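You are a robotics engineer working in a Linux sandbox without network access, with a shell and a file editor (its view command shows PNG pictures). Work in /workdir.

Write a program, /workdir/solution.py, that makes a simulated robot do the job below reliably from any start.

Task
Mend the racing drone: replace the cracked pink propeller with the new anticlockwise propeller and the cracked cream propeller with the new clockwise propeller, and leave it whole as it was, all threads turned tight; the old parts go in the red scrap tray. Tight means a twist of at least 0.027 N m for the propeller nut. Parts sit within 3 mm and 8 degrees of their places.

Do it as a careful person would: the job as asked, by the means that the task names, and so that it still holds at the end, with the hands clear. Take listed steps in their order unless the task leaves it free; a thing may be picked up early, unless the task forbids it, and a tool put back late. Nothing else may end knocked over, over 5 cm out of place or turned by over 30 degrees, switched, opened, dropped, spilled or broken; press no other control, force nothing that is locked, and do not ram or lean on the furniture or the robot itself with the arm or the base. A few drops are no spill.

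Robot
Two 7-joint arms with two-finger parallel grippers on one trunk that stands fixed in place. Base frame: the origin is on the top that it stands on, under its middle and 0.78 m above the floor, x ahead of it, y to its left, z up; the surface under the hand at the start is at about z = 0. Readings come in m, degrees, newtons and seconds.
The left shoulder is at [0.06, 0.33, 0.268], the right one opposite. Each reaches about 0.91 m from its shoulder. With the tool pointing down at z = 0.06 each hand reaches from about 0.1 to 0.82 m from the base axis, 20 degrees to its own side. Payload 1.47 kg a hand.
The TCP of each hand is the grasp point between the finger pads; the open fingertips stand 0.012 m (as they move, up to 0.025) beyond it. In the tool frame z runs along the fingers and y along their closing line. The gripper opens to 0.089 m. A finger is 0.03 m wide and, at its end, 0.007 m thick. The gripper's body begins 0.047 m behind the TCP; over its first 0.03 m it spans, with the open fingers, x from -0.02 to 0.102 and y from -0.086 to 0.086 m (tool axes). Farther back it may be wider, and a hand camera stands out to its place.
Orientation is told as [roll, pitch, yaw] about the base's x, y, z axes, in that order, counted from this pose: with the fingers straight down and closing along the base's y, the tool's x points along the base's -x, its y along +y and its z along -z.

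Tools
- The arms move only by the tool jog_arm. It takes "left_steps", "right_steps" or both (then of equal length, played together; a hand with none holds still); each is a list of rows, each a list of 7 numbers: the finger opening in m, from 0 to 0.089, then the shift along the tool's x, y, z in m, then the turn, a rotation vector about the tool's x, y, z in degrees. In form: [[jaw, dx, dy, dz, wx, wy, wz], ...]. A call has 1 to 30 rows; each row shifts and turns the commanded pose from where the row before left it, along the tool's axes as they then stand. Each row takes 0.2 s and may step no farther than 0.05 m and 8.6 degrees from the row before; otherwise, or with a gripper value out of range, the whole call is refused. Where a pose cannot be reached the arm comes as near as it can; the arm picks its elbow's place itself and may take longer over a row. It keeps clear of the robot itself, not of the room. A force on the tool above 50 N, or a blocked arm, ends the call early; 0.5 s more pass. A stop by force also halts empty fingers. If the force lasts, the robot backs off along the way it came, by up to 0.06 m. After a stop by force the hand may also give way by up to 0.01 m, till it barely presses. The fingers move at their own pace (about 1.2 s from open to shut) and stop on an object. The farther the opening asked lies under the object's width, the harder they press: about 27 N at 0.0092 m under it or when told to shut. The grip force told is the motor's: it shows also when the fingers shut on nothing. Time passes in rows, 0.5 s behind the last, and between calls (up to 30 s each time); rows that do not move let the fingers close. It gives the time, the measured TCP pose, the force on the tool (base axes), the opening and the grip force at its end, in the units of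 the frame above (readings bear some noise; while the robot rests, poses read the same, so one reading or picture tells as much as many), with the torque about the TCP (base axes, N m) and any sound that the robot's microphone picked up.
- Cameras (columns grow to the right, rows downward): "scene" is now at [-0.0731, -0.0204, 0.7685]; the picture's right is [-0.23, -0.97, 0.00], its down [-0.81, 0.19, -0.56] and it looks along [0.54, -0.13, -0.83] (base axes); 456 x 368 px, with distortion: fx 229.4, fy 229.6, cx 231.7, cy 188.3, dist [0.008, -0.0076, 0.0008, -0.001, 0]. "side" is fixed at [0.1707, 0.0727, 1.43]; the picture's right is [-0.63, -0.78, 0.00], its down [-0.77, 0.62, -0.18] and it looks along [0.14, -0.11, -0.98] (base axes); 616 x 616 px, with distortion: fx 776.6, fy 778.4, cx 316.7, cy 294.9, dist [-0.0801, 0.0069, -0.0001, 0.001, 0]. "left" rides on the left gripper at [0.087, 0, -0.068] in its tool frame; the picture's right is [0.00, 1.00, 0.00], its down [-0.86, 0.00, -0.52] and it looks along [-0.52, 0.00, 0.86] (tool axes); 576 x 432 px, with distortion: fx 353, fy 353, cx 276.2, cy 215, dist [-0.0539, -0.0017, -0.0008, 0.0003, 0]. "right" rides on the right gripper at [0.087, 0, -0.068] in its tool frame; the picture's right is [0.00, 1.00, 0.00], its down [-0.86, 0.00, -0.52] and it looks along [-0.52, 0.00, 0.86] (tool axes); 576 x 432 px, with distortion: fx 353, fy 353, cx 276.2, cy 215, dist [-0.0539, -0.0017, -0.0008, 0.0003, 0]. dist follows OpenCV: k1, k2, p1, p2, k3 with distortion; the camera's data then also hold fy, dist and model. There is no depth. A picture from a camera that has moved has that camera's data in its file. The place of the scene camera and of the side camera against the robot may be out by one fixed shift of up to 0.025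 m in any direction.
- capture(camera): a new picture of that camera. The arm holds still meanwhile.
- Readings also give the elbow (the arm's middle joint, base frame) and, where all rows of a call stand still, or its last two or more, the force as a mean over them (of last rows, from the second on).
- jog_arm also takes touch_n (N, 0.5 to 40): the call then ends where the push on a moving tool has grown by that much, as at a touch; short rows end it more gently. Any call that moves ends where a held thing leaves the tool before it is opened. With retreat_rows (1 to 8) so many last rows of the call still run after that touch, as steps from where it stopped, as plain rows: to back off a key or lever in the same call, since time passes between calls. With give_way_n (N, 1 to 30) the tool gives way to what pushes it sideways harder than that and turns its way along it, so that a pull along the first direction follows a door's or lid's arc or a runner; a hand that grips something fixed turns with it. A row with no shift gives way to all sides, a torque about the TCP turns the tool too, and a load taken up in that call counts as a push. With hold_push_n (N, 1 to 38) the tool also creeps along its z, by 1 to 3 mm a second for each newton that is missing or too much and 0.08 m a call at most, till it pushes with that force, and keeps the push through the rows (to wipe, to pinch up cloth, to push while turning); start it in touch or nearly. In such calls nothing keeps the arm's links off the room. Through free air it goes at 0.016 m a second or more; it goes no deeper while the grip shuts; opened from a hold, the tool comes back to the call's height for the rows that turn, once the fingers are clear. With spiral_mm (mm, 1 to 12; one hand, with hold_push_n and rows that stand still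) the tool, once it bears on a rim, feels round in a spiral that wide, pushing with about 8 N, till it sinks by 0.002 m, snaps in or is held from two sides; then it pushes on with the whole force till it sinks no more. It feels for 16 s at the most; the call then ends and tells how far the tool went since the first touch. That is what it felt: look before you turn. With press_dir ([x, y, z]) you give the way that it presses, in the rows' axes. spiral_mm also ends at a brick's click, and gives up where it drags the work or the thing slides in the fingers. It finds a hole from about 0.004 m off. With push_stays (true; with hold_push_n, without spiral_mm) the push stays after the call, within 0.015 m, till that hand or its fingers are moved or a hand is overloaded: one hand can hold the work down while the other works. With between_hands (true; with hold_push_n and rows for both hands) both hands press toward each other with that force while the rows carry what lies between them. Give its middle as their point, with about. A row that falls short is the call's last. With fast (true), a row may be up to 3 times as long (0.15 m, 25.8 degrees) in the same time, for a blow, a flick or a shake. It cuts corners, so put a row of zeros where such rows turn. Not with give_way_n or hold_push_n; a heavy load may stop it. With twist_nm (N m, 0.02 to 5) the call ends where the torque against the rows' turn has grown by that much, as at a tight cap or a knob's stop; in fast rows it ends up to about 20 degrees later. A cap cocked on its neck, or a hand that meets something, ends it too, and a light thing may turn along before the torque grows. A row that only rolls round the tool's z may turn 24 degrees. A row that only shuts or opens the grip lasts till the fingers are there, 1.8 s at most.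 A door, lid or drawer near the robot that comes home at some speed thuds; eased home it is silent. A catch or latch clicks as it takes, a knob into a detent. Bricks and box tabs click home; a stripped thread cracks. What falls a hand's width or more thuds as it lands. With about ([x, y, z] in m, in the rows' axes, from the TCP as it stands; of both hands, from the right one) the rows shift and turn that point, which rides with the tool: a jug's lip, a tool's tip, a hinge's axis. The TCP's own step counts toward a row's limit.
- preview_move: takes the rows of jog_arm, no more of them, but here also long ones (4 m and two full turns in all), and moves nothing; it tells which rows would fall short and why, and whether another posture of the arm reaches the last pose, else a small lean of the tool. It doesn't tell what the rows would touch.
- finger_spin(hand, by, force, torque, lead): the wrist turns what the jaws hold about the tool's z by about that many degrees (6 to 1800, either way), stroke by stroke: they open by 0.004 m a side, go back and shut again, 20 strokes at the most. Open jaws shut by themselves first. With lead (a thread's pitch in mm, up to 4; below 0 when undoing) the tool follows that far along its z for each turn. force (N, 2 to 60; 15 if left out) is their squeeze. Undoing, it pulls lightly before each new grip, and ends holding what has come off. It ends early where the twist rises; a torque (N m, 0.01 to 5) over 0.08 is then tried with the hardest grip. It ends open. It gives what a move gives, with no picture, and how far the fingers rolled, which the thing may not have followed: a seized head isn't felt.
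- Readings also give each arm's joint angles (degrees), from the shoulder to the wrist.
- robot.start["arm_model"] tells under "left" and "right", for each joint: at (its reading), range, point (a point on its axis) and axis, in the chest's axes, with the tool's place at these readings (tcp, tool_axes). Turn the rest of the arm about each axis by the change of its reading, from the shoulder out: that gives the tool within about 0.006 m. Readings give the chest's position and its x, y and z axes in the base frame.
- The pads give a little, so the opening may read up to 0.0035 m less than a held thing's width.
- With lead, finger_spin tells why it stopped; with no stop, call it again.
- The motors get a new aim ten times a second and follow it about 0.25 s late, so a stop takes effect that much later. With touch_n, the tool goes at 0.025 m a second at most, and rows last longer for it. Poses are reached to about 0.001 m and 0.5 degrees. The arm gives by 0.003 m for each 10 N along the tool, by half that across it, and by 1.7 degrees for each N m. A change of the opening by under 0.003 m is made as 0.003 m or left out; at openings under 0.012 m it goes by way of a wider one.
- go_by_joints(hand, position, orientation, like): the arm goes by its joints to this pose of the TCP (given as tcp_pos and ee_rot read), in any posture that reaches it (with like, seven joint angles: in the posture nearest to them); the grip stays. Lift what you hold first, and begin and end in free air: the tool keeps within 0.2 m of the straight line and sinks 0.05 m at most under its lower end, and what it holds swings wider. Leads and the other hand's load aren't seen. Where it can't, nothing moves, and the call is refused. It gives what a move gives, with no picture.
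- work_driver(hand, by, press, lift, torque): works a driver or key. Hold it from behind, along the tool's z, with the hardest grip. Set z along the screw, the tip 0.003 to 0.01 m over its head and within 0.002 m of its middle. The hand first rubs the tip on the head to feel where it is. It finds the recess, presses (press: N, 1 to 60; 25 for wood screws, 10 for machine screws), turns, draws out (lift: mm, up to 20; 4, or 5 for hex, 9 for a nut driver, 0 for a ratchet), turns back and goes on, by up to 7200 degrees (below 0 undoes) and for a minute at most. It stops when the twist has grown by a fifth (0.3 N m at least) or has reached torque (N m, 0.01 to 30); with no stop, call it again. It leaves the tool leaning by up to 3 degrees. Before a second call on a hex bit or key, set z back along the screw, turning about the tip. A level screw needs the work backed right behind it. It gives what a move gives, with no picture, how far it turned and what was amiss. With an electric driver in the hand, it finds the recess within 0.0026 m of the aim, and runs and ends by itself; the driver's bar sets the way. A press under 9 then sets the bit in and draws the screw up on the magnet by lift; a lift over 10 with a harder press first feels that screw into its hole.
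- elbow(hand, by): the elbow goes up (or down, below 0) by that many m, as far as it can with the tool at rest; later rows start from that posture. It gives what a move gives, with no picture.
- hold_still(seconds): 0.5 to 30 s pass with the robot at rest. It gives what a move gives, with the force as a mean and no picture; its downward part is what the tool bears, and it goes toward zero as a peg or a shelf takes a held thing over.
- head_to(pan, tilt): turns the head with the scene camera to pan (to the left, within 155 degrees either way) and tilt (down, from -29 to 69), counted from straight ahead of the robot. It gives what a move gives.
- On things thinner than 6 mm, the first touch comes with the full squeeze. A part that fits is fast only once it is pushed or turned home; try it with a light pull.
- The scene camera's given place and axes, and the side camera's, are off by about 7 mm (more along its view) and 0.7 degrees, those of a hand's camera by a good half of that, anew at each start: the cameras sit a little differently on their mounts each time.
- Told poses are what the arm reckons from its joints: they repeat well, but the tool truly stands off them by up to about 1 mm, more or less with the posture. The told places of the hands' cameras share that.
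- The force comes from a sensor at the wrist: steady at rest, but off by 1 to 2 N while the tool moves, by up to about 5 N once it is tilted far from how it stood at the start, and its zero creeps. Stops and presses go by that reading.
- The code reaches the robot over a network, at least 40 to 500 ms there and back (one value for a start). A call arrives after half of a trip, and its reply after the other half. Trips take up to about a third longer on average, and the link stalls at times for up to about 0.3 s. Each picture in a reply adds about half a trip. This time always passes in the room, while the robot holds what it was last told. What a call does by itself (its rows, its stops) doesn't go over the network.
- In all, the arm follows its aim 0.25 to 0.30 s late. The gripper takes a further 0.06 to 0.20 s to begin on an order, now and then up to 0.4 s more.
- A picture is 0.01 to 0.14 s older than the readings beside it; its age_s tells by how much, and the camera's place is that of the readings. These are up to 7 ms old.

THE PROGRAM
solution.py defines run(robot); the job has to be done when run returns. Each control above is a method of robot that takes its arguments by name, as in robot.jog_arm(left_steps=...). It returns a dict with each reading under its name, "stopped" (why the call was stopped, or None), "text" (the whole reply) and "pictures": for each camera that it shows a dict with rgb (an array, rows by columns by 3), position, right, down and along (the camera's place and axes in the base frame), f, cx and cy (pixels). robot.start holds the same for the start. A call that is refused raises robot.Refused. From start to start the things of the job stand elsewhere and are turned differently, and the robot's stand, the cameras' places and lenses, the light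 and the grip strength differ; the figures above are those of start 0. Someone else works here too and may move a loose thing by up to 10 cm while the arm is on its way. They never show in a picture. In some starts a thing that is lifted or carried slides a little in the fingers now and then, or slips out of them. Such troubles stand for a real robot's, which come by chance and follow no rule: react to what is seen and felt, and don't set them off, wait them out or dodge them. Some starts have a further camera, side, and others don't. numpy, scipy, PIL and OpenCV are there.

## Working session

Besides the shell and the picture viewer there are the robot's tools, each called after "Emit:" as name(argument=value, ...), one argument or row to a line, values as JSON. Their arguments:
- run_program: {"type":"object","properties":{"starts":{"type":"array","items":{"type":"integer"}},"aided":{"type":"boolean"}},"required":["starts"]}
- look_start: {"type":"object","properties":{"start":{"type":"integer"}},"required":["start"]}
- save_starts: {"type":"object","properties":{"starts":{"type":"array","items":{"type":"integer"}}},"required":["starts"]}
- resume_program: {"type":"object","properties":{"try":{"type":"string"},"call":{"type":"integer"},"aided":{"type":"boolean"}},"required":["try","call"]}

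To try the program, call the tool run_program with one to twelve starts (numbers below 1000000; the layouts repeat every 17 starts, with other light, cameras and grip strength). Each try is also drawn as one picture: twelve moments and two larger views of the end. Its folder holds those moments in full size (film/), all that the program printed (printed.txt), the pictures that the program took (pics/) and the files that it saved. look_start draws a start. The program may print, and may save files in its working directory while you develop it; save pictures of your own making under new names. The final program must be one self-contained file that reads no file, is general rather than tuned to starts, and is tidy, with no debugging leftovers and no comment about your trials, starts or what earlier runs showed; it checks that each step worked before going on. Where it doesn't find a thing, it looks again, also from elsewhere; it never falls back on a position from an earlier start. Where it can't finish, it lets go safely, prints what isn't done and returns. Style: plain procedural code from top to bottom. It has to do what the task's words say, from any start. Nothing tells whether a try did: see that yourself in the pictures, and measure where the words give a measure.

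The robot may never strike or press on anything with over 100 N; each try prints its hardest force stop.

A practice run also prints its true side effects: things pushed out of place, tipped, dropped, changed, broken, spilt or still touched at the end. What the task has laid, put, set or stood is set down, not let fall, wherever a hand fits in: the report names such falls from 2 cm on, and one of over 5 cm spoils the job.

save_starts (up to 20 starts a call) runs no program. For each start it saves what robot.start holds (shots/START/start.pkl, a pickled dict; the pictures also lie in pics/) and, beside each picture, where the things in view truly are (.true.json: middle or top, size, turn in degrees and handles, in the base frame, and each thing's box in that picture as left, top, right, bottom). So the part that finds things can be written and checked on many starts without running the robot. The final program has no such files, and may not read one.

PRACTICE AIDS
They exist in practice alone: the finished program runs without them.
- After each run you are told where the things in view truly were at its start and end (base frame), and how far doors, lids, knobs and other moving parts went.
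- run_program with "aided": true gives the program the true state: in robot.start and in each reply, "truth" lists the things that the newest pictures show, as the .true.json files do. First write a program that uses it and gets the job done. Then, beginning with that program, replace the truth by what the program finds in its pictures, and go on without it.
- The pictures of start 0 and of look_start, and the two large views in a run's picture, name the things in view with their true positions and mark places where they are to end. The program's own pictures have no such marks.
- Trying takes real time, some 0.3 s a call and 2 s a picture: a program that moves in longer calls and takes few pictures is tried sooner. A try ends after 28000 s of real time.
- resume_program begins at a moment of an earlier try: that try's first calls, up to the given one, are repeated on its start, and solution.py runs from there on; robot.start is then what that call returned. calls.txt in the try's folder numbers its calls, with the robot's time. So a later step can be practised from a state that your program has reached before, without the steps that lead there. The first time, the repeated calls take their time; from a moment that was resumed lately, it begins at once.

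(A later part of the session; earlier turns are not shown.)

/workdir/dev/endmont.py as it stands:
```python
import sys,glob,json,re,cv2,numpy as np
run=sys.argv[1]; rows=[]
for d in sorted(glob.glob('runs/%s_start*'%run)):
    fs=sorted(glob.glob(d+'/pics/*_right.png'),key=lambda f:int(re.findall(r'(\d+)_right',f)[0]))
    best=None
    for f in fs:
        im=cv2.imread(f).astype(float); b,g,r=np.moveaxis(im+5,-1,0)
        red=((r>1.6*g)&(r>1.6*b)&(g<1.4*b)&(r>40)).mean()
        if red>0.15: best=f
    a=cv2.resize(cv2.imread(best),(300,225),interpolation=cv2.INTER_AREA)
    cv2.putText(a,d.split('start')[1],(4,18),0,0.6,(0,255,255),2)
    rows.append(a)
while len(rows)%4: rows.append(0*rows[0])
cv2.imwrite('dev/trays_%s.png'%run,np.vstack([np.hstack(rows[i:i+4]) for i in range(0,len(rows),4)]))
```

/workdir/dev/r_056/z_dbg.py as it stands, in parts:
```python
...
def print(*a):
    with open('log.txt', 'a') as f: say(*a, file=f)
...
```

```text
truly, at the start (base frame, m): clockwise propeller middle [0.461, -0.05, 0.035], turned -90.0 degrees; anticlockwise propeller middle [0.51, 0.273, 0.024], turned -68.0 degrees; anticlockwise propeller middle [0.332, -0.046, 0.035], turned -90.0 degrees; clockwise propeller middle [0.556, 0.151, 0.024], turned -68.0 degrees; propeller nut middle [0.472, -0.056, 0.041], turned -90.0 degrees; propeller nut middle [0.473, -0.234, 0.041], turned -90.0 degrees; propeller nut middle [0.339, -0.237, 0.041], turned -90.0 degrees; cracked pink propeller middle [0.483, -0.238, 0.035], turned -90.0 degrees; cracked cream propeller middle [0.346, -0.228, 0.035], turned -90.0 degrees; red scrap tray top [0.295, -0.505, 0.004], turned -90.0 degrees; battery connector middle [0.415, -0.11, 0.055], turned to 67.1 degrees (shut 0.0, open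 82.0); rear right motor middle [0.472, -0.056, 0.022], turned to -0.0 degrees (shut 0.0, open 360.0); coiled cable middle [0.688, -0.394, 0.467], turned -4.0 degrees; second screw box lid middle [0.555, -0.028, 0.01], turned to -0.0 degrees (shut 0.0, open 150.0); front right motor middle [0.336, -0.058, 0.022], turned to -0.0 degrees (shut 0.0, open 360.0); racing drone middle [0.403, -0.147, 0.047], turned -90.0 degrees
truly, at the end (base frame, m): clockwise propeller middle [0.454, -0.058, 0.035], turned -94.0 degrees; anticlockwise propeller middle [0.444, -0.239, 0.035], turned 89.0 degrees; anticlockwise propeller middle [0.326, -0.046, 0.035], turned -94.0 degrees; clockwise propeller middle [0.331, -0.24, 0.035], turned -154.0 degrees; propeller nut middle [0.464, -0.065, 0.041], turned -94.0 degrees; propeller nut middle [0.454, -0.243, 0.041], turned -39.0 degrees; propeller nut middle [0.32, -0.238, 0.041], turned -29.0 degrees; cracked pink propeller middle [0.29, -0.492, 0.008], turned 170.0 degrees; cracked cream propeller middle [0.295, -0.47, 0.015], turned -41.0 degrees; red scrap tray top [0.295, -0.505, 0.004], turned -90.0 degrees; rear left motor middle [0.454, -0.243, 0.022], turned to 29.7 degrees (shut 0.0, open 360.0); front left motor middle [0.32, -0.238, 0.022], turned to 48.8 degrees (shut 0.0, open 360.0); racing drone middle [0.39, -0.151, 0.047], turned -94.0 degrees; battery connector middle [0.404, -0.115, 0.055], turned to 67.1 degrees (shut 0.0, open 82.0); silicone repair mat middle [0.433, -0.166, 0.004], turned -90.0 degrees; spare arm middle [0.289, 0.545, 0.005], turned -90.0 degrees
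truly, parts that move: battery connector turns from 0 (shut) to 82 (open) degrees: 67.1 at the start, 67.1 to 67.1 on the way, 67.1 at the end; rear right motor turns from 0 (shut) to 360 (open) degrees: -0 at the start, -0 to -0 on the way, -0 at the end; second screw box lid turns from 0 (shut) to 150 (open) degrees: -0 at the start, -0 to -0 on the way, -0 at the end; front right motor turns from 0 (shut) to 360 (open) degrees: -0 at the start, -0 to -0 on the way, 0 at the end; front left motor turns from 0 (shut) to 360 (open) degrees: -0 at the start, -0.5 to 122.5 on the way, 48.8 at the end; rear left motor turns from 0 (shut) to 360 (open) degrees: -0 at the start, -39.8 to 47.9 on the way, 29.7 at the end; third screw box lid turns from 0 (shut) to 150 (open) degrees: -0 at the start, -0 to -0 on the way, -0 at the end; first screw box lid turns from 0 (shut) to 150 (open) degrees: -0 at the start, -0 to -0 on the way, -0 at the end
Both propellers are replaced and their nuts are tight.

start 513: the program ran to its end; ended at 1102 s after 425 calls; force stops 0; side effects: none; picture: runs/058_start513/film.png
truly, at the start (base frame, m): clockwise propeller middle [0.411, -0.1, 0.035], turned -90.0 degrees; anticlockwise propeller middle [0.504, 0.221, 0.024], turned -103.0 degrees; anticlockwise propeller middle [0.282, -0.096, 0.035], turned -90.0 degrees; clockwise propeller middle [0.471, 0.095, 0.024], turned -103.0 degrees; propeller nut middle [0.422, -0.106, 0.041], turned -90.0 degrees; propeller nut middle [0.423, -0.284, 0.041], turned -90.0 degrees; propeller nut middle [0.286, -0.108, 0.041], turned -90.0 degrees; propeller nut middle [0.289, -0.287, 0.041], turned -90.0 degrees; cracked pink propeller middle [0.433, -0.288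, 0.035], turned -90.0 degrees; cracked cream propeller middle [0.296, -0.278, 0.035], turned -90.0 degrees; red scrap tray top [0.245, -0.555, 0.004], turned -90.0 degrees; soldering iron middle [0.613, -0.592, 0.113], turned -91.0 degrees; drinking glass middle [0.555, -0.488, 0.052], turned -90.0 degrees; coiled cable middle [0.638, -0.444, 0.467], turned -4.0 degrees; soldering iron cord middle [0.435, -0.677, 0.037]; first screw box lid middle [0.505, -0.038, 0.01], turned to -0.0 degrees (shut 0.0, open 150.0)
truly, at the end (base frame, m): clockwise propeller middle [0.408, -0.104, 0.035], turned -90.0 degrees; anticlockwise propeller middle [0.428, -0.283, 0.035], turned -38.0 degrees; anticlockwise propeller middle [0.279, -0.1, 0.035], turned -90.0 degrees; clockwise propeller middle [0.296, -0.293, 0.035], turned -151.0 degrees; propeller nut middle [0.418, -0.111, 0.041], turned -90.0 degrees; propeller nut middle [0.419, -0.289, 0.041], turned -55.0 degrees; propeller nut middle [0.282, -0.112, 0.041], turned -90.0 degrees; propeller nut middle [0.285, -0.291, 0.041], turned -35.0 degrees; cracked pink propeller middle [0.244, -0.542, 0.008], turned 174.0 degrees; cracked cream propeller middle [0.244, -0.52, 0.015], turned -43.0 degrees; red scrap tray top [0.245, -0.555, 0.004], turned -90.0 degrees; rear left motor middle [0.419, -0.289, 0.022], turned to 63.4 degrees (shut 0.0, open 360.0); front left motor middle [0.285, -0.291, 0.022], turned to 48.0 degrees (shut 0.0, open 360.0); racing drone middle [0.349, -0.201, 0.047], turned -90.0 degrees; battery connector middle [0.361, -0.164, 0.055], turned to 67.1 degrees (shut 0.0, open 82.0); silicone repair mat middle [0.383, -0.216, 0.004], turned -90.0 degrees
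truly, parts that move: first screw box lid turns from 0 (shut) to 150 (open) degrees: -0 at the start, -0 to -0 on the way, -0 at the end; front left motor turns from 0 (shut) to 360 (open) degrees: -0 at the start, -1.4 to 114.3 on the way, 48 at the end; rear left motor turns from 0 (shut) to 360 (open) degrees: -0 at the start, -40.4 to 89.7 on the way, 63.4 at the end; battery connector turns from 0 (shut) to 82 (open) degrees: 67.1 at the start, 67.1 to 67.1 on the way, 67.1 at the end; front right motor turns from 0 (shut) to 360 (open) degrees: -0 at the start, -0 to -0 on the way, -0 at the end; rear right motor turns from 0 (shut) to 360 (open) degrees: 0 at the start, 0 to 0 on the way, -0 at the end; second screw box lid turns from 0 (shut) to 150 (open) degrees: -0 at the start, -0 to -0 on the way, -0 at the end; third screw box lid turns from 0 (shut) to 150 (open) degrees: -0 at the start, -0 to -0 on the way, -0 at the end
Both propellers are replaced and their nuts are tight.

start 514: the program ran to its end; ended at 993 s after 430 calls; force stops 0; side effects: none; picture: runs/058_start514/film.png
truly, at the start (base frame, m): clockwise propeller middle [0.411, -0.05, 0.035], turned -90.0 degrees; anticlockwise propeller middle [0.429, 0.264, 0.024], turned -87.0 degrees; anticlockwise propeller middle [0.282, -0.046, 0.035], turned -90.0 degrees; clockwise propeller middle [0.433, 0.133, 0.024], turned -87.0 degrees; propeller nut middle [0.422, -0.056, 0.041], turned -90.0 degrees; propeller nut middle [0.423, -0.234, 0.041], turned -90.0 degrees; propeller nut middle [0.286, -0.058, 0.041], turned -90.0 degrees; propeller nut middle [0.289, -0.237, 0.041], turned -90.0 degrees; cracked pink propeller middle [0.433, -0.238, 0.035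], turned -90.0 degrees; cracked cream propeller middle [0.296, -0.228, 0.035], turned -90.0 degrees; red scrap tray top [0.245, -0.505, 0.004], turned -90.0 degrees; battery connector middle [0.365, -0.11, 0.055], turned to 67.1 degrees (shut 0.0, open 82.0); soldering iron cord middle [0.435, -0.627, 0.037]; soldering iron middle [0.613, -0.542, 0.113], turned -91.0 degrees; rear right motor middle [0.422, -0.056, 0.022], turned to -0.0 degrees (shut 0.0, open 360.0); drinking glass middle [0.555, -0.438, 0.052], turned -90.0 degrees
truly, at the end (base frame, m): clockwise propeller middle [0.411, -0.041, 0.035], turned -90.0 degrees; anticlockwise propeller middle [0.433, -0.22, 0.035], turned -38.0 degrees; anticlockwise propeller middle [0.282, -0.038, 0.035], turned -90.0 degrees; clockwise propeller middle [0.301, -0.23, 0.035], turned -147.0 degrees; propeller nut middle [0.422, -0.047, 0.041], turned -90.0 degrees; propeller nut middle [0.423, -0.225, 0.041], turned -24.0 degrees; propeller nut middle [0.286, -0.05, 0.041], turned -90.0 degrees; propeller nut middle [0.289, -0.229, 0.041], turned -2.0 degrees; cracked pink propeller middle [0.241, -0.488, 0.008], turned 169.0 degrees; cracked cream propeller middle [0.246, -0.468, 0.015], turned -41.0 degrees; red scrap tray top [0.245, -0.505, 0.004], turned -90.0 degrees; rear left motor middle [0.423, -0.225, 0.022], turned to 61.9 degrees (shut 0.0, open 360.0); front left motor middle [0.289, -0.229, 0.022], turned to 62.5 degrees (shut 0.0, open 360.0); racing drone middle [0.353, -0.138, 0.047], turned -90.0 degrees; silicone repair mat middle [0.383, -0.166, 0.004], turned -90.0 degrees; battery connector middle [0.365, -0.101, 0.055], turned to 67.1 degrees (shut 0.0, open 82.0)
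truly, parts that move: battery connector turns from 0 (shut) to 82 (open) degrees: 67.1 at the start, 67.1 to 67.1 on the way, 67.1 at the end; rear right motor turns from 0 (shut) to 360 (open) degrees: -0 at the start, -0 to -0 on the way, -0 at the end; front left motor turns from 0 (shut) to 360 (open) degrees: -0 at the start, -0 to 125.4 on the way, 62.5 at the end; front right motor turns from 0 (shut) to 360 (open) degrees: -0 at the start, -0 to -0 on the way, -0 at the end; rear left motor turns from 0 (shut) to 360 (open) degrees: -0 at the start, -40.2 to 91.1 on the way, 61.9 at the end; second screw box lid turns from 0 (shut) to 150 (open) degrees: -0 at the start, -0 to -0 on the way, -0 at the end; third screw box lid turns from 0 (shut) to 150 (open) degrees: -0 at the start, -0 to -0 on the way, -0 at the end; first screw box lid turns from 0 (shut) to 150 (open) degrees: -0 at the start, -0 to -0 on the way, -0 at the end
Both propellers are replaced and their nuts are tight.
```

```bash
cd /workdir && python dev/endmont.py 058
```

```text
(no output)
```

View /workdir/dev/trays_058.png

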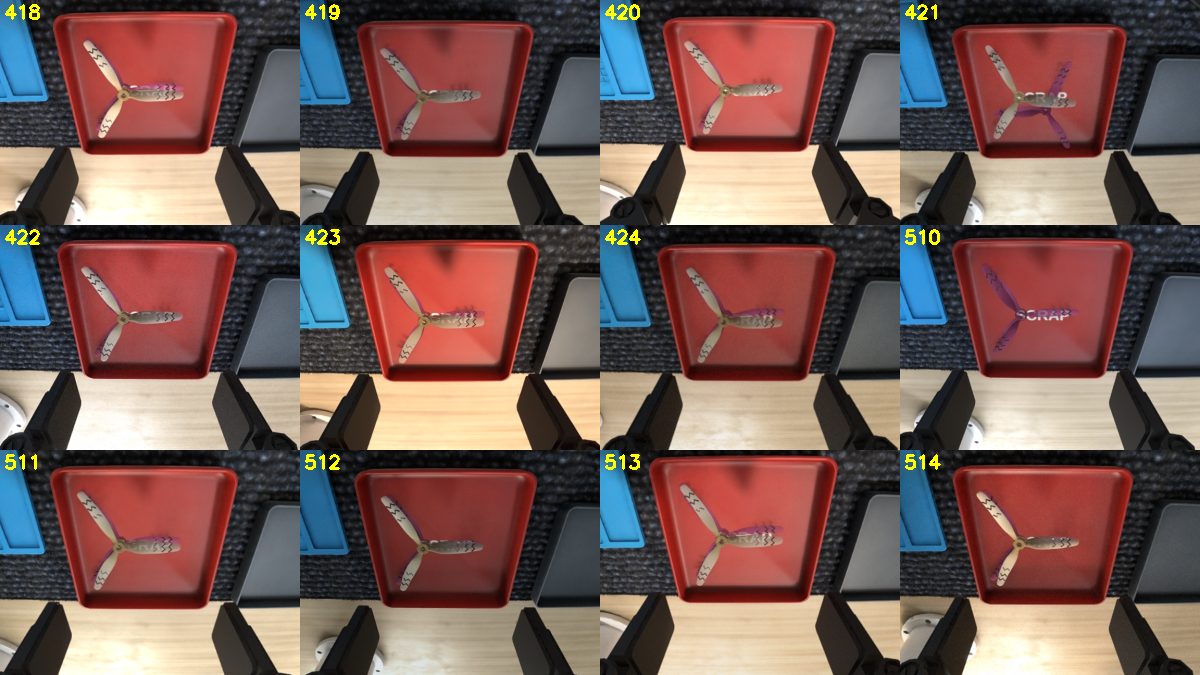

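```bash
cd /workdir && python - <<'E'
import glob,re,cv2,numpy as np,json
fs=sorted(glob.glob('runs/058_start510/pics/*_right.png'),key=lambda f:int(re.findall(r'(\d+)_right',f)[0]))
out=[]
for f in fs:
    im=cv2.imread(f).astype(float); b,g,r=np.moveaxis(im+5,-1,0)
    red=((r>1.6*g)&(r>1.6*b)&(g<1.4*b)&(r>40)).mean()
    if red>0.04: out.append(f); print(f,round(red,2))
cv2.imwrite('dev/t510.png',np.hstack([cv2.imread(f) for f in out[-2:]]))
E
```

```text
runs/058_start510/pics/000_right.png 0.08
runs/058_start510/pics/008_right.png 0.08
runs/058_start510/pics/012_right.png 0.05
runs/058_start510/pics/102_right.png 0.08
runs/058_start510/pics/119_right.png 0.46
runs/058_start510/pics/126_right.png 0.29
runs/058_start510/pics/326_right.png 0.07
runs/058_start510/pics/347_right.png 0.07
runs/058_start510/pics/355_right.png 0.1
runs/058_start510/pics/358_right.png 0.13
runs/058_start510/pics/362_right.png 0.13
```

View /workdir/dev/t510.png

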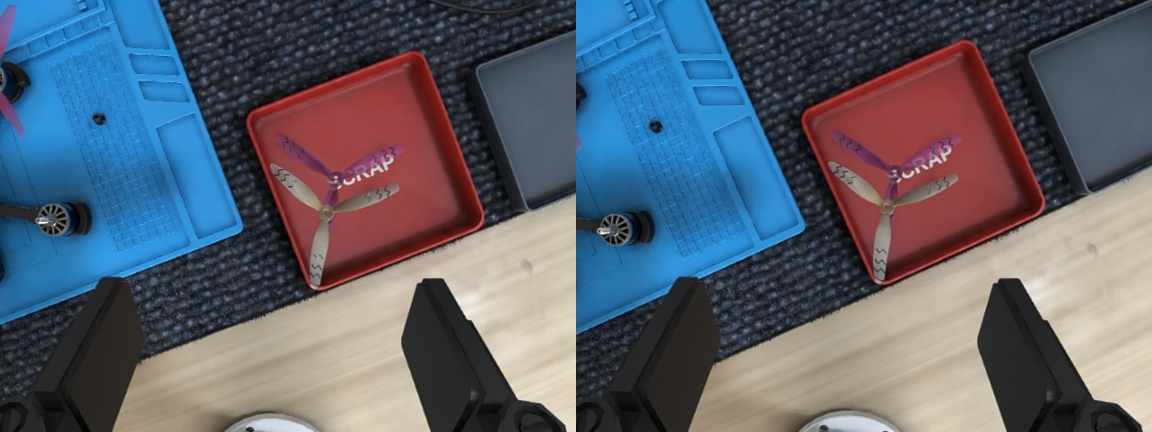

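Emit:
run_program(
  starts=[617,618,619,620,621,622,623,624,625,626,627,628],
  aided=false,
)

```text
start 617: the program ran to its end; ended at 961 s after 431 calls; force stops 0; side effects: none; picture: runs/059_start617/film.png
truly, at the start (base frame, m): clockwise propeller middle [0.461, -0.05, 0.035], turned -90.0 degrees; anticlockwise propeller middle [0.514, 0.279, 0.024], turned -64.0 degrees; anticlockwise propeller middle [0.332, -0.046, 0.035], turned -90.0 degrees; clockwise propeller middle [0.569, 0.16, 0.024], turned -64.0 degrees; propeller nut middle [0.472, -0.056, 0.041], turned -90.0 degrees; propeller nut middle [0.473, -0.234, 0.041], turned -90.0 degrees; propeller nut middle [0.339, -0.237, 0.041], turned -90.0 degrees; cracked pink propeller middle [0.483, -0.238, 0.035], turned -90.0 degrees; cracked cream propeller middle [0.346, -0.228, 0.035], turned -90.0 degrees; red scrap tray top [0.295, -0.505, 0.004], turned -90.0 degrees; coiled cable middle [0.688, -0.394, 0.467], turned -4.0 degrees; drinking glass middle [0.605, -0.438, 0.052], turned -90.0 degrees; rear left motor middle [0.473, -0.234, 0.022], turned to -0.0 degrees (shut 0.0, open 360.0); battery connector middle [0.415, -0.11, 0.055], turned to 67.1 degrees (shut 0.0, open 82.0); front left motor middle [0.339, -0.237, 0.022], turned to -0.0 degrees (shut 0.0, open 360.0); soldering iron middle [0.663, -0.542, 0.113], turned -91.0 degrees
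truly, at the end (base frame, m): clockwise propeller middle [0.452, -0.054, 0.035], turned -92.0 degrees; anticlockwise propeller middle [0.448, -0.234, 0.035], turned 89.0 degrees; anticlockwise propeller middle [0.323, -0.046, 0.035], turned -92.0 degrees; clockwise propeller middle [0.335, -0.24, 0.035], turned -153.0 degrees; propeller nut middle [0.462, -0.061, 0.041], turned -92.0 degrees; propeller nut middle [0.458, -0.239, 0.041], turned -44.0 degrees; propeller nut middle [0.324, -0.238, 0.041], turned -29.0 degrees; cracked pink propeller middle [0.29, -0.491, 0.008], turned 171.0 degrees; cracked cream propeller middle [0.294, -0.47, 0.015], turned -42.0 degrees; red scrap tray top [0.295, -0.505, 0.004], turned -90.0 degrees; rear left motor middle [0.458, -0.239, 0.022], turned to 62.9 degrees (shut 0.0, open 360.0); front left motor middle [0.324, -0.238, 0.022], turned to 46.6 degrees (shut 0.0, open 360.0); racing drone middle [0.391, -0.149, 0.047], turned -92.0 degrees; battery connector middle [0.404, -0.113, 0.055], turned to 67.1 degrees (shut 0.0, open 82.0); silicone repair mat middle [0.433, -0.166, 0.004], turned -90.0 degrees; spare arm middle [0.289, 0.545, 0.005], turned -90.0 degrees
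truly, parts that move: rear left motor turns from 0 (shut) to 360 (open) degrees: -0 at the start, -40 to 83.7 on the way, 62.9 at the end; battery connector turns from 0 (shut) to 82 (open) degrees: 67.1 at the start, 67.1 to 67.1 on the way, 67.1 at the end; front left motor turns from 0 (shut) to 360 (open) degrees: -0 at the start, -0.3 to 121 on the way, 46.6 at the end; front right motor turns from 0 (shut) to 360 (open) degrees: -0 at the start, -0 to -0 on the way, 0 at the end; rear right motor turns from 0 (shut) to 360 (open) degrees: -0 at the start, -0 to -0 on the way, 0 at the end; second screw box lid turns from 0 (shut) to 150 (open) degrees: -0 at the start, -0 to -0 on the way, -0 at the end; third screw box lid turns from 0 (shut) to 150 (open) degrees: -0 at the start, -0 to -0 on the way, -0 at the end; first screw box lid turns from 0 (shut) to 150 (open) degrees: -0 at the start, -0 to -0 on the way, -0 at the end
Both propellers are replaced and their nuts are tight.

start 618: the program ran to its end; ended at 961 s after 420 calls; force stops 0; side effects: none; picture: runs/059_start618/film.png
truly, at the start (base frame, m): clockwise propeller middle [0.461, -0.15, 0.035], turned -90.0 degrees; anticlockwise propeller middle [0.5, 0.169, 0.024], turned -90.0 degrees; anticlockwise propeller middle [0.332, -0.146, 0.035], turned -90.0 degrees; clockwise propeller middle [0.498, 0.038, 0.024], turned -90.0 degrees; propeller nut middle [0.472, -0.156, 0.041], turned -90.0 degrees; propeller nut middle [0.473, -0.334, 0.041], turned -90.0 degrees; propeller nut middle [0.339, -0.337, 0.041], turned -90.0 degrees; cracked pink propeller middle [0.483, -0.338, 0.035], turned -90.0 degrees; cracked cream propeller middle [0.346, -0.328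, 0.035], turned -90.0 degrees; red scrap tray top [0.295, -0.605, 0.004], turned -90.0 degrees; battery connector middle [0.415, -0.21, 0.055], turned to 67.1 degrees (shut 0.0, open 82.0); rear right motor middle [0.472, -0.156, 0.022], turned to -0.0 degrees (shut 0.0, open 360.0); first screw box lid middle [0.555, -0.088, 0.01], turned to -0.0 degrees (shut 0.0, open 150.0); second screw box lid middle [0.555, -0.128, 0.01], turned to -0.0 degrees (shut 0.0, open 150.0); front right motor middle [0.336, -0.158, 0.022], turned to -0.0 degrees (shut 0.0, open 360.0); third screw box lid middle [0.555, -0.169, 0.01], turned to -0.0 degrees (shut 0.0, open 150.0)
truly, at the end (base frame, m): clockwise propeller middle [0.459, -0.143, 0.035], turned -90.0 degrees; anticlockwise propeller middle [0.482, -0.322, 0.035], turned -38.0 degrees; anticlockwise propeller middle [0.33, -0.14, 0.035], turned -90.0 degrees; clockwise propeller middle [0.349, -0.333, 0.035], turned -150.0 degrees; propeller nut middle [0.47, -0.149, 0.041], turned -90.0 degrees; propeller nut middle [0.472, -0.327, 0.041], turned 10.0 degrees; propeller nut middle [0.334, -0.152, 0.041], turned -90.0 degrees; propeller nut middle [0.338, -0.331, 0.041], turned -39.0 degrees; cracked pink propeller middle [0.288, -0.589, 0.008], turned 168.0 degrees; cracked cream propeller middle [0.296, -0.568, 0.015], turned -42.0 degrees; red scrap tray top [0.295, -0.605, 0.004], turned -90.0 degrees; rear left motor middle [0.472, -0.327, 0.022], turned to 51.7 degrees (shut 0.0, open 360.0); front left motor middle [0.338, -0.331, 0.022], turned to 58.8 degrees (shut 0.0, open 360.0); racing drone middle [0.401, -0.24, 0.047], turned -90.0 degrees; silicone repair mat middle [0.433, -0.266, 0.004], turned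 -90.0 degrees; battery connector middle [0.413, -0.203, 0.055], turned to 67.1 degrees (shut 0.0, open 82.0)
truly, parts that move: battery connector turns from 0 (shut) to 82 (open) degrees: 67.1 at the start, 67.1 to 67.1 on the way, 67.1 at the end; rear right motor turns from 0 (shut) to 360 (open) degrees: -0 at the start, -0 to -0 on the way, -0 at the end; first screw box lid turns from 0 (shut) to 150 (open) degrees: -0 at the start, -0 to -0 on the way, -0 at the end; second screw box lid turns from 0 (shut) to 150 (open) degrees: -0 at the start, -0 to -0 on the way, -0 at the end; front right motor turns from 0 (shut) to 360 (open) degrees: -0 at the start, -0 to -0 on the way, -0 at the end; third screw box lid turns from 0 (shut) to 150 (open) degrees: -0 at the start, -0 to -0 on the way, -0 at the end; front left motor turns from 0 (shut) to 360 (open) degrees: -0 at the start, -9.8 to 124.8 on the way, 58.8 at the end; rear left motor turns from 0 (shut) to 360 (open) degrees: -0 at the start, -26.5 to 75.3 on the way, 51.7 at the end
Both propellers are replaced and their nuts are tight.

start 619: the program ran to its end; ended at 1108 s after 421 calls; force stops 0; side effects: none; picture: runs/059_start619/film.png
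truly, at the start (base frame, m): clockwise propeller middle [0.461, -0.1, 0.035], turned -90.0 degrees; anticlockwise propeller middle [0.527, 0.221, 0.024], turned -100.0 degrees; anticlockwise propeller middle [0.332, -0.096, 0.035], turned -90.0 degrees; clockwise propeller middle [0.502, 0.093, 0.024], turned -100.0 degrees; propeller nut middle [0.472, -0.106, 0.041], turned -90.0 degrees; propeller nut middle [0.473, -0.284, 0.041], turned -90.0 degrees; propeller nut middle [0.339, -0.287, 0.041], turned -90.0 degrees; cracked pink propeller middle [0.483, -0.288, 0.035], turned -90.0 degrees; cracked cream propeller middle [0.346, -0.278, 0.035], turned -90.0 degrees; red scrap tray top [0.295, -0.555, 0.004], turned -90.0 degrees; red scrap tray middle [0.295, -0.555, 0.013], turned -90.0 degrees; battery connector middle [0.415, -0.16, 0.055], turned to 67.1 degrees (shut 0.0, open 82.0); drinking glass middle [0.606, -0.488, 0.052], turned -90.0 degrees; rear right motor middle [0.472, -0.106, 0.022], turned to -0.0 degrees (shut 0.0, open 360.0); soldering iron cord middle [0.485, -0.677, 0.037]; soldering iron middle [0.663, -0.592, 0.113], turned -91.0 degrees
truly, at the end (base frame, m): clockwise propeller middle [0.457, -0.104, 0.035], turned -94.0 degrees; anticlockwise propeller middle [0.467, -0.283, 0.035], turned -39.0 degrees; anticlockwise propeller middle [0.329, -0.092, 0.035], turned -94.0 degrees; clockwise propeller middle [0.335, -0.286, 0.035], turned -153.0 degrees; propeller nut middle [0.467, -0.111, 0.041], turned -94.0 degrees; propeller nut middle [0.457, -0.289, 0.041], turned -52.0 degrees; propeller nut middle [0.324, -0.283, 0.041], turned -30.0 degrees; cracked pink propeller middle [0.288, -0.54, 0.008], turned 169.0 degrees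; cracked cream propeller middle [0.295, -0.52, 0.015], turned -40.0 degrees; red scrap tray top [0.295, -0.555, 0.004], turned -90.0 degrees; rear left motor middle [0.457, -0.289, 0.022], turned to 51.1 degrees (shut 0.0, open 360.0); front left motor middle [0.324, -0.283, 0.022], turned to 50.4 degrees (shut 0.0, open 360.0); racing drone middle [0.393, -0.197, 0.047], turned -94.0 degrees; battery connector middle [0.407, -0.161, 0.055], turned to 67.1 degrees (shut 0.0, open 82.0); silicone repair mat middle [0.433, -0.216, 0.004], turned -90.0 degrees; spare arm middle [0.289, 0.495, 0.005], turned -90.0 degrees
truly, parts that move: battery connector turns from 0 (shut) to 82 (open) degrees: 67.1 at the start, 67.1 to 67.1 on the way, 67.1 at the end; rear right motor turns from 0 (shut) to 360 (open) degrees: -0 at the start, -0 to -0 on the way, -0 at the end; front left motor turns from 0 (shut) to 360 (open) degrees: -0 at the start, -0.1 to 113.9 on the way, 50.4 at the end; front right motor turns from 0 (shut) to 360 (open) degrees: -0 at the start, -0 to -0 on the way, 0 at the end; rear left motor turns from 0 (shut) to 360 (open) degrees: -0 at the start, -39.1 to 78.2 on the way, 51.1 at the end; second screw box lid turns from 0 (shut) to 150 (open) degrees: -0 at the start, -0 to -0 on the way, -0 at the end; third screw box lid turns from 0 (shut) to 150 (open) degrees: -0 at the start, -0 to -0 on the way, -0 at the end; first screw box lid turns from 0 (shut) to 150 (open) degrees: -0 at the start, -0 to -0 on the way, -0 at the end
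Both propellers are replaced and their nuts are tight.

start 620: the program ran to its end; ended at 1074 s after 427 calls; force stops 0; side effects: none; picture: runs/059_start620/film.png
truly, at the start (base frame, m): clockwise propeller middle [0.411, 0.0, 0.035], turned -90.0 degrees; anticlockwise propeller middle [0.485, 0.321, 0.024], turned -102.0 degrees; anticlockwise propeller middle [0.282, 0.004, 0.035], turned -90.0 degrees; clockwise propeller middle [0.455, 0.194, 0.024], turned -102.0 degrees; propeller nut middle [0.422, -0.006, 0.041], turned -90.0 degrees; propeller nut middle [0.423, -0.184, 0.041], turned -90.0 degrees; propeller nut middle [0.286, -0.008, 0.041], turned -90.0 degrees; propeller nut middle [0.289, -0.187, 0.041], turned -90.0 degrees; cracked pink propeller middle [0.433, -0.188, 0.035], turned -90.0 degrees; cracked cream propeller middle [0.296, -0.178, 0.035], turned -90.0 degrees; red scrap tray top [0.245, -0.455, 0.004], turned -90.0 degrees; battery connector middle [0.365, -0.06, 0.055], turned to 67.1 degrees (shut 0.0, open 82.0); rear right motor middle [0.422, -0.006, 0.022], turned to -0.0 degrees (shut 0.0, open 360.0); third screw box lid middle [0.505, -0.019, 0.01], turned to -0.0 degrees (shut 0.0, open 150.0); second screw box lid middle [0.505, 0.022, 0.01], turned to -0.0 degrees (shut 0.0, open 150.0); first screw box lid middle [0.505, 0.062, 0.01], turned to -0.0 degrees (shut 0.0, open 150.0)
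truly, at the end (base frame, m): clockwise propeller middle [0.407, -0.004, 0.035], turned -94.0 degrees; anticlockwise propeller middle [0.417, -0.184, 0.035], turned -43.0 degrees; anticlockwise propeller middle [0.278, 0.008, 0.035], turned -94.0 degrees; clockwise propeller middle [0.284, -0.186, 0.035], turned -150.0 degrees; propeller nut middle [0.417, -0.011, 0.041], turned -94.0 degrees; propeller nut middle [0.407, -0.189, 0.041], turned -40.0 degrees; propeller nut middle [0.273, -0.184, 0.041], turned -3.0 degrees; cracked pink propeller middle [0.238, -0.44, 0.008], turned 168.0 degrees; cracked cream propeller middle [0.245, -0.417, 0.015], turned -41.0 degrees; red scrap tray top [0.245, -0.455, 0.004], turned -90.0 degrees; rear left motor middle [0.407, -0.189, 0.022], turned to 50.5 degrees (shut 0.0, open 360.0); front left motor middle [0.273, -0.184, 0.022], turned to 45.1 degrees (shut 0.0, open 360.0); racing drone middle [0.342, -0.097, 0.047], turned -94.0 degrees; battery connector middle [0.357, -0.061, 0.055], turned to 67.1 degrees (shut 0.0, open 82.0); silicone repair mat middle [0.383, -0.116, 0.004], turned -90.0 degrees; spare arm middle [0.239, 0.595, 0.005], turned -90.0 degrees
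truly, parts that move: battery connector turns from 0 (shut) to 82 (open) degrees: 67.1 at the start, 67.1 to 67.1 on the way, 67.1 at the end; rear right motor turns from 0 (shut) to 360 (open) degrees: -0 at the start, -0 to -0 on the way, -0 at the end; third screw box lid turns from 0 (shut) to 150 (open) degrees: -0 at the start, -0 to -0 on the way, -0 at the end; second screw box lid turns from 0 (shut) to 150 (open) degrees: -0 at the start, -0 to -0 on the way, -0 at the end; first screw box lid turns from 0 (shut) to 150 (open) degrees: -0 at the start, -0 to -0 on the way, -0 at the end; front left motor turns from 0 (shut) to 360 (open) degrees: -0 at the start, -0.7 to 105.7 on the way, 45.1 at the end; front right motor turns from 0 (shut) to 360 (open) degrees: -0 at the start, -0 to -0 on the way, -0 at the end; rear left motor turns from 0 (shut) to 360 (open) degrees: -0 at the start, -42.2 to 79.7 on the way, 50.5 at the end
Both propellers are replaced and their nuts are tight.

start 621: the program ran to its end; ended at 1042 s after 423 calls; force stops 0; side effects: none; picture: runs/059_start621/film.png
truly, at the start (base frame, m): clockwise propeller middle [0.461, -0.1, 0.035], turned -90.0 degrees; anticlockwise propeller middle [0.553, 0.236, 0.024], turned -87.0 degrees; anticlockwise propeller middle [0.332, -0.096, 0.035], turned -90.0 degrees; clockwise propeller middle [0.557, 0.105, 0.024], turned -87.0 degrees; propeller nut middle [0.472, -0.106, 0.041], turned -90.0 degrees; propeller nut middle [0.473, -0.284, 0.041], turned -90.0 degrees; propeller nut middle [0.339, -0.287, 0.041], turned -90.0 degrees; cracked pink propeller middle [0.483, -0.288, 0.035], turned -90.0 degrees; cracked cream propeller middle [0.346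, -0.278, 0.035], turned -90.0 degrees; red scrap tray top [0.295, -0.555, 0.004], turned -90.0 degrees; battery connector middle [0.415, -0.16, 0.055], turned to 67.1 degrees (shut 0.0, open 82.0); rear right motor middle [0.472, -0.106, 0.022], turned to -0.0 degrees (shut 0.0, open 360.0); first screw box lid middle [0.555, -0.037, 0.01], turned to -0.0 degrees (shut 0.0, open 150.0); second screw box lid middle [0.555, -0.077, 0.01], turned to -0.0 degrees (shut 0.0, open 150.0); front right motor middle [0.336, -0.108, 0.022], turned to -0.0 degrees (shut 0.0, open 360.0); third screw box lid middle [0.555, -0.119, 0.01], turned to -0.0 degrees (shut 0.0, open 150.0)
truly, at the end (base frame, m): clockwise propeller middle [0.457, -0.101, 0.035], turned -87.0 degrees; anticlockwise propeller middle [0.489, -0.278, 0.035], turned -34.0 degrees; anticlockwise propeller middle [0.328, -0.104, 0.035], turned -87.0 degrees; clockwise propeller middle [0.357, -0.297, 0.035], turned -150.0 degrees; propeller nut middle [0.468, -0.107, 0.041], turned -87.0 degrees; propeller nut middle [0.479, -0.284, 0.041], turned -51.0 degrees; propeller nut middle [0.333, -0.116, 0.041], turned -87.0 degrees; propeller nut middle [0.346, -0.295, 0.041], turned -37.0 degrees; cracked pink propeller middle [0.296, -0.542, 0.008], turned 176.0 degrees; cracked cream propeller middle [0.296, -0.518, 0.015], turned -44.0 degrees; red scrap tray top [0.295, -0.555, 0.004], turned -90.0 degrees; rear left motor middle [0.479, -0.284, 0.022], turned to 34.9 degrees (shut 0.0, open 360.0); front left motor middle [0.346, -0.295, 0.022], turned to 44.2 degrees (shut 0.0, open 360.0); racing drone middle [0.405, -0.201, 0.047], turned -87.0 degrees; silicone repair mat middle [0.434, -0.216,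 0.004], turned -90.0 degrees; battery connector middle [0.415, -0.163, 0.055], turned to 67.1 degrees (shut 0.0, open 82.0)
truly, parts that move: battery connector turns from 0 (shut) to 82 (open) degrees: 67.1 at the start, 67.1 to 67.1 on the way, 67.1 at the end; rear right motor turns from 0 (shut) to 360 (open) degrees: -0 at the start, -0 to -0 on the way, -0 at the end; first screw box lid turns from 0 (shut) to 150 (open) degrees: -0 at the start, -0 to -0 on the way, -0 at the end; second screw box lid turns from 0 (shut) to 150 (open) degrees: -0 at the start, -0 to -0 on the way, -0 at the end; front right motor turns from 0 (shut) to 360 (open) degrees: -0 at the start, -0 to -0 on the way, -0 at the end; third screw box lid turns from 0 (shut) to 150 (open) degrees: -0 at the start, -0 to -0 on the way, -0 at the end; front left motor turns from 0 (shut) to 360 (open) degrees: -0 at the start, -0.6 to 114.2 on the way, 44.2 at the end; rear left motor turns from 0 (shut) to 360 (open) degrees: -0 at the start, -40.1 to 116.6 on the way, 34.9 at the end
Both propellers are replaced and their nuts are tight.

start 622: the program ran to its end; ended at 1115 s after 440 calls; force stops 0; side effects: none; picture: runs/059_start622/film.png
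truly, at the start (base frame, m): clockwise propeller middle [0.461, -0.05, 0.035], turned -90.0 degrees; anticlockwise propeller middle [0.508, 0.271, 0.024], turned -59.0 degrees; anticlockwise propeller middle [0.332, -0.046, 0.035], turned -90.0 degrees; clockwise propeller middle [0.574, 0.158, 0.024], turned -59.0 degrees; propeller nut middle [0.472, -0.056, 0.041], turned -90.0 degrees; propeller nut middle [0.473, -0.234, 0.041], turned -90.0 degrees; propeller nut middle [0.336, -0.058, 0.041], turned -90.0 degrees; propeller nut middle [0.339, -0.237, 0.041], turned -90.0 degrees; cracked pink propeller middle [0.483, -0.238, 0.035], turned -90.0 degrees; cracked cream propeller middle [0.346, -0.228, 0.035], turned -90.0 degrees; red scrap tray top [0.295, -0.505, 0.004], turned -90.0 degrees; battery connector middle [0.415, -0.11, 0.055], turned to 67.1 degrees (shut 0.0, open 82.0); rear right motor middle [0.472, -0.056, 0.022], turned to -0.0 degrees (shut 0.0, open 360.0); first screw box lid middle [0.555, 0.012, 0.01], turned to -0.0 degrees (shut 0.0, open 150.0); second screw box lid middle [0.555, -0.028, 0.01], turned to -0.0 degrees (shut 0.0, open 150.0); front right motor middle [0.336, -0.058, 0.022], turned to -0.0 degrees (shut 0.0, open 360.0)
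truly, at the end (base frame, m): clockwise propeller middle [0.456, -0.055, 0.035], turned -93.0 degrees; anticlockwise propeller middle [0.448, -0.235, 0.035], turned 88.0 degrees; anticlockwise propeller middle [0.328, -0.045, 0.035], turned -93.0 degrees; clockwise propeller middle [0.335, -0.239, 0.035], turned -154.0 degrees; propeller nut middle [0.466, -0.062, 0.041], turned -93.0 degrees; propeller nut middle [0.458, -0.24, 0.041], turned -30.0 degrees; propeller nut middle [0.324, -0.236, 0.041], turned -11.0 degrees; cracked pink propeller middle [0.291, -0.492, 0.008], turned 171.0 degrees; cracked cream propeller middle [0.296, -0.471, 0.015], turned -41.0 degrees; red scrap tray top [0.295, -0.505, 0.004], turned -90.0 degrees; rear left motor middle [0.458, -0.24, 0.022], turned to 35.1 degrees (shut 0.0, open 360.0); front left motor middle [0.324, -0.236, 0.022], turned to 92.7 degrees (shut 0.0, open 360.0); racing drone middle [0.393, -0.149, 0.047], turned -93.0 degrees; battery connector middle [0.407, -0.113, 0.055], turned to 67.1 degrees (shut 0.0, open 82.0); silicone repair mat middle [0.433, -0.166, 0.004], turned -90.0 degrees; spare arm middle [0.289, 0.545, 0.005], turned -90.0 degrees
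truly, parts that move: battery connector turns from 0 (shut) to 82 (open) degrees: 67.1 at the start, 67.1 to 67.1 on the way, 67.1 at the end; rear right motor turns from 0 (shut) to 360 (open) degrees: -0 at the start, -0 to -0 on the way, 0 at the end; first screw box lid turns from 0 (shut) to 150 (open) degrees: -0 at the start, -0 to -0 on the way, -0 at the end; second screw box lid turns from 0 (shut) to 150 (open) degrees: -0 at the start, -0 to -0 on the way, -0 at the end; front right motor turns from 0 (shut) to 360 (open) degrees: -0 at the start, -0 to -0 on the way, 0 at the end; front left motor turns from 0 (shut) to 360 (open) degrees: -0 at the start, -0 to 158.9 on the way, 92.7 at the end; rear left motor turns from 0 (shut) to 360 (open) degrees: -0 at the start, -40.4 to 57.2 on the way, 35.1 at the end; third screw box lid turns from 0 (shut) to 150 (open) degrees: -0 at the start, -0 to -0 on the way, -0 at the end
Both propellers are replaced and their nuts are tight.

start 623: the program ran to its end; ended at 1036 s after 423 calls; force stops 0; side effects: none; picture: runs/059_start623/film.png
truly, at the start (base frame, m): clockwise propeller middle [0.461, -0.1, 0.035], turned -90.0 degrees; anticlockwise propeller middle [0.506, 0.226, 0.024], turned -85.0 degrees; anticlockwise propeller middle [0.332, -0.096, 0.035], turned -90.0 degrees; clockwise propeller middle [0.514, 0.095, 0.024], turned -85.0 degrees; propeller nut middle [0.472, -0.106, 0.041], turned -90.0 degrees; propeller nut middle [0.473, -0.284, 0.041], turned -90.0 degrees; propeller nut middle [0.336, -0.108, 0.041], turned -90.0 degrees; propeller nut middle [0.339, -0.287, 0.041], turned -90.0 degrees; cracked pink propeller middle [0.483, -0.288,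 0.035], turned -90.0 degrees; cracked cream propeller middle [0.346, -0.278, 0.035], turned -90.0 degrees; red scrap tray top [0.295, -0.555, 0.004], turned -90.0 degrees; coiled cable middle [0.688, -0.444, 0.467], turned -4.0 degrees; red scrap tray middle [0.295, -0.555, 0.013], turned -90.0 degrees; battery connector middle [0.415, -0.16, 0.055], turned to 67.1 degrees (shut 0.0, open 82.0); soldering iron middle [0.663, -0.592, 0.113], turned -91.0 degrees; soldering iron cord middle [0.485, -0.677, 0.037]
truly, at the end (base frame, m): clockwise propeller middle [0.452, -0.101, 0.035], turned -83.0 degrees; anticlockwise propeller middle [0.496, -0.277, 0.035], turned -35.0 degrees; anticlockwise propeller middle [0.324, -0.114, 0.035], turned -83.0 degrees; clockwise propeller middle [0.366, -0.304, 0.035], turned -148.0 degrees; propeller nut middle [0.463, -0.106, 0.041], turned -83.0 degrees; propeller nut middle [0.487, -0.283, 0.041], turned -51.0 degrees; propeller nut middle [0.329, -0.126, 0.041], turned -83.0 degrees; propeller nut middle [0.354, -0.303, 0.041], turned -37.0 degrees; cracked pink propeller middle [0.294, -0.541, 0.008], turned 172.0 degrees; cracked cream propeller middle [0.297, -0.52, 0.015], turned -43.0 degrees; red scrap tray top [0.295, -0.555, 0.004], turned -90.0 degrees; rear left motor middle [0.487, -0.283, 0.022], turned to 29.3 degrees (shut 0.0, open 360.0); front left motor middle [0.354, -0.303, 0.022], turned to 41.9 degrees (shut 0.0, open 360.0); racing drone middle [0.407, -0.205, 0.047], turned -83.0 degrees; silicone repair mat middle [0.434, -0.216, 0.004], turned -90.0 degrees; battery connector middle [0.414, -0.167, 0.055], turned to 67.1 degrees (shut 0.0, open 82.0)
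truly, parts that move: battery connector turns from 0 (shut) to 82 (open) degrees: 67.1 at the start, 67.1 to 67.1 on the way, 67.1 at the end; front left motor turns from 0 (shut) to 360 (open) degrees: -0 at the start, -7 to 107.5 on the way, 41.9 at the end; front right motor turns from 0 (shut) to 360 (open) degrees: -0 at the start, -0 to -0 on the way, -0 at the end; rear left motor turns from 0 (shut) to 360 (open) degrees: -0 at the start, -39.2 to 61.7 on the way, 29.3 at the end; rear right motor turns from 0 (shut) to 360 (open) degrees: -0 at the start, -0 to -0 on the way, -0 at the end; second screw box lid turns from 0 (shut) to 150 (open) degrees: -0 at the start, -0 to -0 on the way, -0 at the end; third screw box lid turns from 0 (shut) to 150 (open) degrees: -0 at the start, -0 to -0 on the way, -0 at the end; first screw box lid turns from 0 (shut) to 150 (open) degrees: -0 at the start, -0 to -0 on the way, -0 at the end
Both propellers are replaced and their nuts are tight.

start 624: the program ran to its end; ended at 1006 s after 421 calls; force stops 0; side effects: none; picture: runs/059_start624/film.png
truly, at the start (base frame, m): clockwise propeller middle [0.461, -0.15, 0.035], turned -90.0 degrees; anticlockwise propeller middle [0.554, 0.169, 0.024], turned -102.0 degrees; anticlockwise propeller middle [0.332, -0.146, 0.035], turned -90.0 degrees; clockwise propeller middle [0.523, 0.042, 0.024], turned -102.0 degrees; propeller nut middle [0.472, -0.156, 0.041], turned -90.0 degrees; propeller nut middle [0.473, -0.334, 0.041], turned -90.0 degrees; propeller nut middle [0.336, -0.158, 0.041], turned -90.0 degrees; propeller nut middle [0.339, -0.337, 0.041], turned -90.0 degrees; cracked pink propeller middle [0.483, -0.338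, 0.035], turned -90.0 degrees; cracked cream propeller middle [0.346, -0.328, 0.035], turned -90.0 degrees; red scrap tray top [0.295, -0.605, 0.004], turned -90.0 degrees; coiled cable middle [0.688, -0.494, 0.467], turned -4.0 degrees; front left motor middle [0.339, -0.337, 0.022], turned to -0.0 degrees (shut 0.0, open 360.0); rear left motor middle [0.473, -0.334, 0.022], turned to -0.0 degrees (shut 0.0, open 360.0); front right motor middle [0.336, -0.158, 0.022], turned to -0.0 degrees (shut 0.0, open 360.0); battery connector middle [0.415, -0.21, 0.055], turned to 67.1 degrees (shut 0.0, open 82.0)
truly, at the end (base frame, m): clockwise propeller middle [0.458, -0.138, 0.035], turned -86.0 degrees; anticlockwise propeller middle [0.493, -0.315, 0.035], turned -36.0 degrees; anticlockwise propeller middle [0.329, -0.143, 0.035], turned -86.0 degrees; clockwise propeller middle [0.361, -0.336, 0.035], turned -150.0 degrees; propeller nut middle [0.469, -0.144, 0.041], turned -86.0 degrees; propeller nut middle [0.483, -0.321, 0.041], turned -6.0 degrees; propeller nut middle [0.333, -0.156, 0.041], turned -86.0 degrees; propeller nut middle [0.35, -0.334, 0.041], turned -37.0 degrees; cracked pink propeller middle [0.291, -0.588, 0.008], turned 165.0 degrees; cracked cream propeller middle [0.298, -0.568, 0.015], turned -41.0 degrees; red scrap tray top [0.295, -0.605, 0.004], turned -90.0 degrees; rear left motor middle [0.483, -0.321, 0.022], turned to 34.9 degrees (shut 0.0, open 360.0); front left motor middle [0.35, -0.334, 0.022], turned to 44.2 degrees (shut 0.0, open 360.0); racing drone middle [0.407, -0.239, 0.047], turned -86.0 degrees; silicone repair mat middle [0.435, -0.266, 0.004], turned -90.0 degrees; battery connector middle [0.416, -0.201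, 0.055], turned to 67.1 degrees (shut 0.0, open 82.0)
truly, parts that move: front left motor turns from 0 (shut) to 360 (open) degrees: -0 at the start, -13.4 to 112.8 on the way, 44.2 at the end; rear left motor turns from 0 (shut) to 360 (open) degrees: -0 at the start, -26.1 to 66.9 on the way, 34.9 at the end; front right motor turns from 0 (shut) to 360 (open) degrees: -0 at the start, -0 to -0 on the way, -0 at the end; battery connector turns from 0 (shut) to 82 (open) degrees: 67.1 at the start, 67.1 to 67.1 on the way, 67.1 at the end; rear right motor turns from 0 (shut) to 360 (open) degrees: 0 at the start, 0 to 0 on the way, -0 at the end; second screw box lid turns from 0 (shut) to 150 (open) degrees: -0 at the start, -0 to -0 on the way, -0 at the end; third screw box lid turns from 0 (shut) to 150 (open) degrees: -0 at the start, -0 to -0 on the way, -0 at the end; first screw box lid turns from 0 (shut) to 150 (open) degrees: -0 at the start, -0 to -0 on the way, -0 at the end
Both propellers are replaced and their nuts are tight.

start 625: the program ran to its end; ended at 1115 s after 446 calls; force stops 0; side effects: none; picture: runs/059_start625/film.png
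truly, at the start (base frame, m): clockwise propeller middle [0.461, -0.05, 0.035], turned -90.0 degrees; anticlockwise propeller middle [0.486, 0.276, 0.024], turned -81.0 degrees; anticlockwise propeller middle [0.332, -0.046, 0.035], turned -90.0 degrees; clockwise propeller middle [0.505, 0.147, 0.024], turned -81.0 degrees; propeller nut middle [0.472, -0.056, 0.041], turned -90.0 degrees; propeller nut middle [0.473, -0.234, 0.041], turned -90.0 degrees; propeller nut middle [0.336, -0.058, 0.041], turned -90.0 degrees; propeller nut middle [0.339, -0.237, 0.041], turned -90.0 degrees; cracked pink propeller middle [0.483, -0.238, 0.035], turned -90.0 degrees; cracked cream propeller middle [0.346, -0.228, 0.035], turned -90.0 degrees; red scrap tray top [0.295, -0.505, 0.004], turned -90.0 degrees; soldering iron middle [0.663, -0.542, 0.113], turned -91.0 degrees; drinking glass middle [0.605, -0.438, 0.052], turned -90.0 degrees; soldering iron cord middle [0.485, -0.627, 0.037]; battery connector middle [0.415, -0.11, 0.055], turned to 67.1 degrees (shut 0.0, open 82.0); red scrap tray middle [0.295, -0.505, 0.013], turned -90.0 degrees
truly, at the end (base frame, m): clockwise propeller middle [0.454, -0.06, 0.035], turned -92.0 degrees; anticlockwise propeller middle [0.469, -0.239, 0.035], turned -37.0 degrees; anticlockwise propeller middle [0.325, -0.051, 0.035], turned -92.0 degrees; clockwise propeller middle [0.336, -0.245, 0.035], turned -154.0 degrees; propeller nut middle [0.464, -0.066, 0.041], turned -92.0 degrees; propeller nut middle [0.459, -0.244, 0.041], turned -45.0 degrees; propeller nut middle [0.328, -0.064, 0.041], turned -92.0 degrees; propeller nut middle [0.325, -0.243, 0.041], turned -6.0 degrees; cracked pink propeller middle [0.292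, -0.492, 0.009], turned 175.0 degrees; cracked cream propeller middle [0.283, -0.464, 0.014], turned -31.0 degrees; red scrap tray top [0.295, -0.505, 0.004], turned -90.0 degrees; rear left motor middle [0.459, -0.244, 0.022], turned to 42.2 degrees (shut 0.0, open 360.0); front left motor middle [0.325, -0.243, 0.022], turned to 59.5 degrees (shut 0.0, open 360.0); racing drone middle [0.392, -0.154, 0.047], turned -92.0 degrees; battery connector middle [0.406, -0.118, 0.055], turned to 67.1 degrees (shut 0.0, open 82.0); silicone repair mat middle [0.433, -0.166, 0.004], turned -90.0 degrees
truly, parts that move: battery connector turns from 0 (shut) to 82 (open) degrees: 67.1 at the start, 67.1 to 67.1 on the way, 67.1 at the end; front left motor turns from 0 (shut) to 360 (open) degrees: -0 at the start, -0 to 124 on the way, 59.5 at the end; rear left motor turns from 0 (shut) to 360 (open) degrees: -0 at the start, -40 to 68.5 on the way, 42.2 at the end; front right motor turns from 0 (shut) to 360 (open) degrees: -0 at the start, -0 to -0 on the way, 0 at the end; rear right motor turns from 0 (shut) to 360 (open) degrees: 0 at the start, 0 to 0 on the way, 0 at the end; second screw box lid turns from 0 (shut) to 150 (open) degrees: -0 at the start, -0 to -0 on the way, -0 at the end; third screw box lid turns from 0 (shut) to 150 (open) degrees: -0 at the start, -0 to -0 on the way, -0 at the end; first screw box lid turns from 0 (shut) to 150 (open) degrees: -0 at the start, -0 to -0 on the way, -0 at the end
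While scrapping the cracked cream propeller: the propeller slipped out of the fingers.
Both propellers are replaced and their nuts are tight.

start 626: the program ran to its end; ended at 970 s after 421 calls; force stops 0; side effects: none; picture: runs/059_start626/film.png
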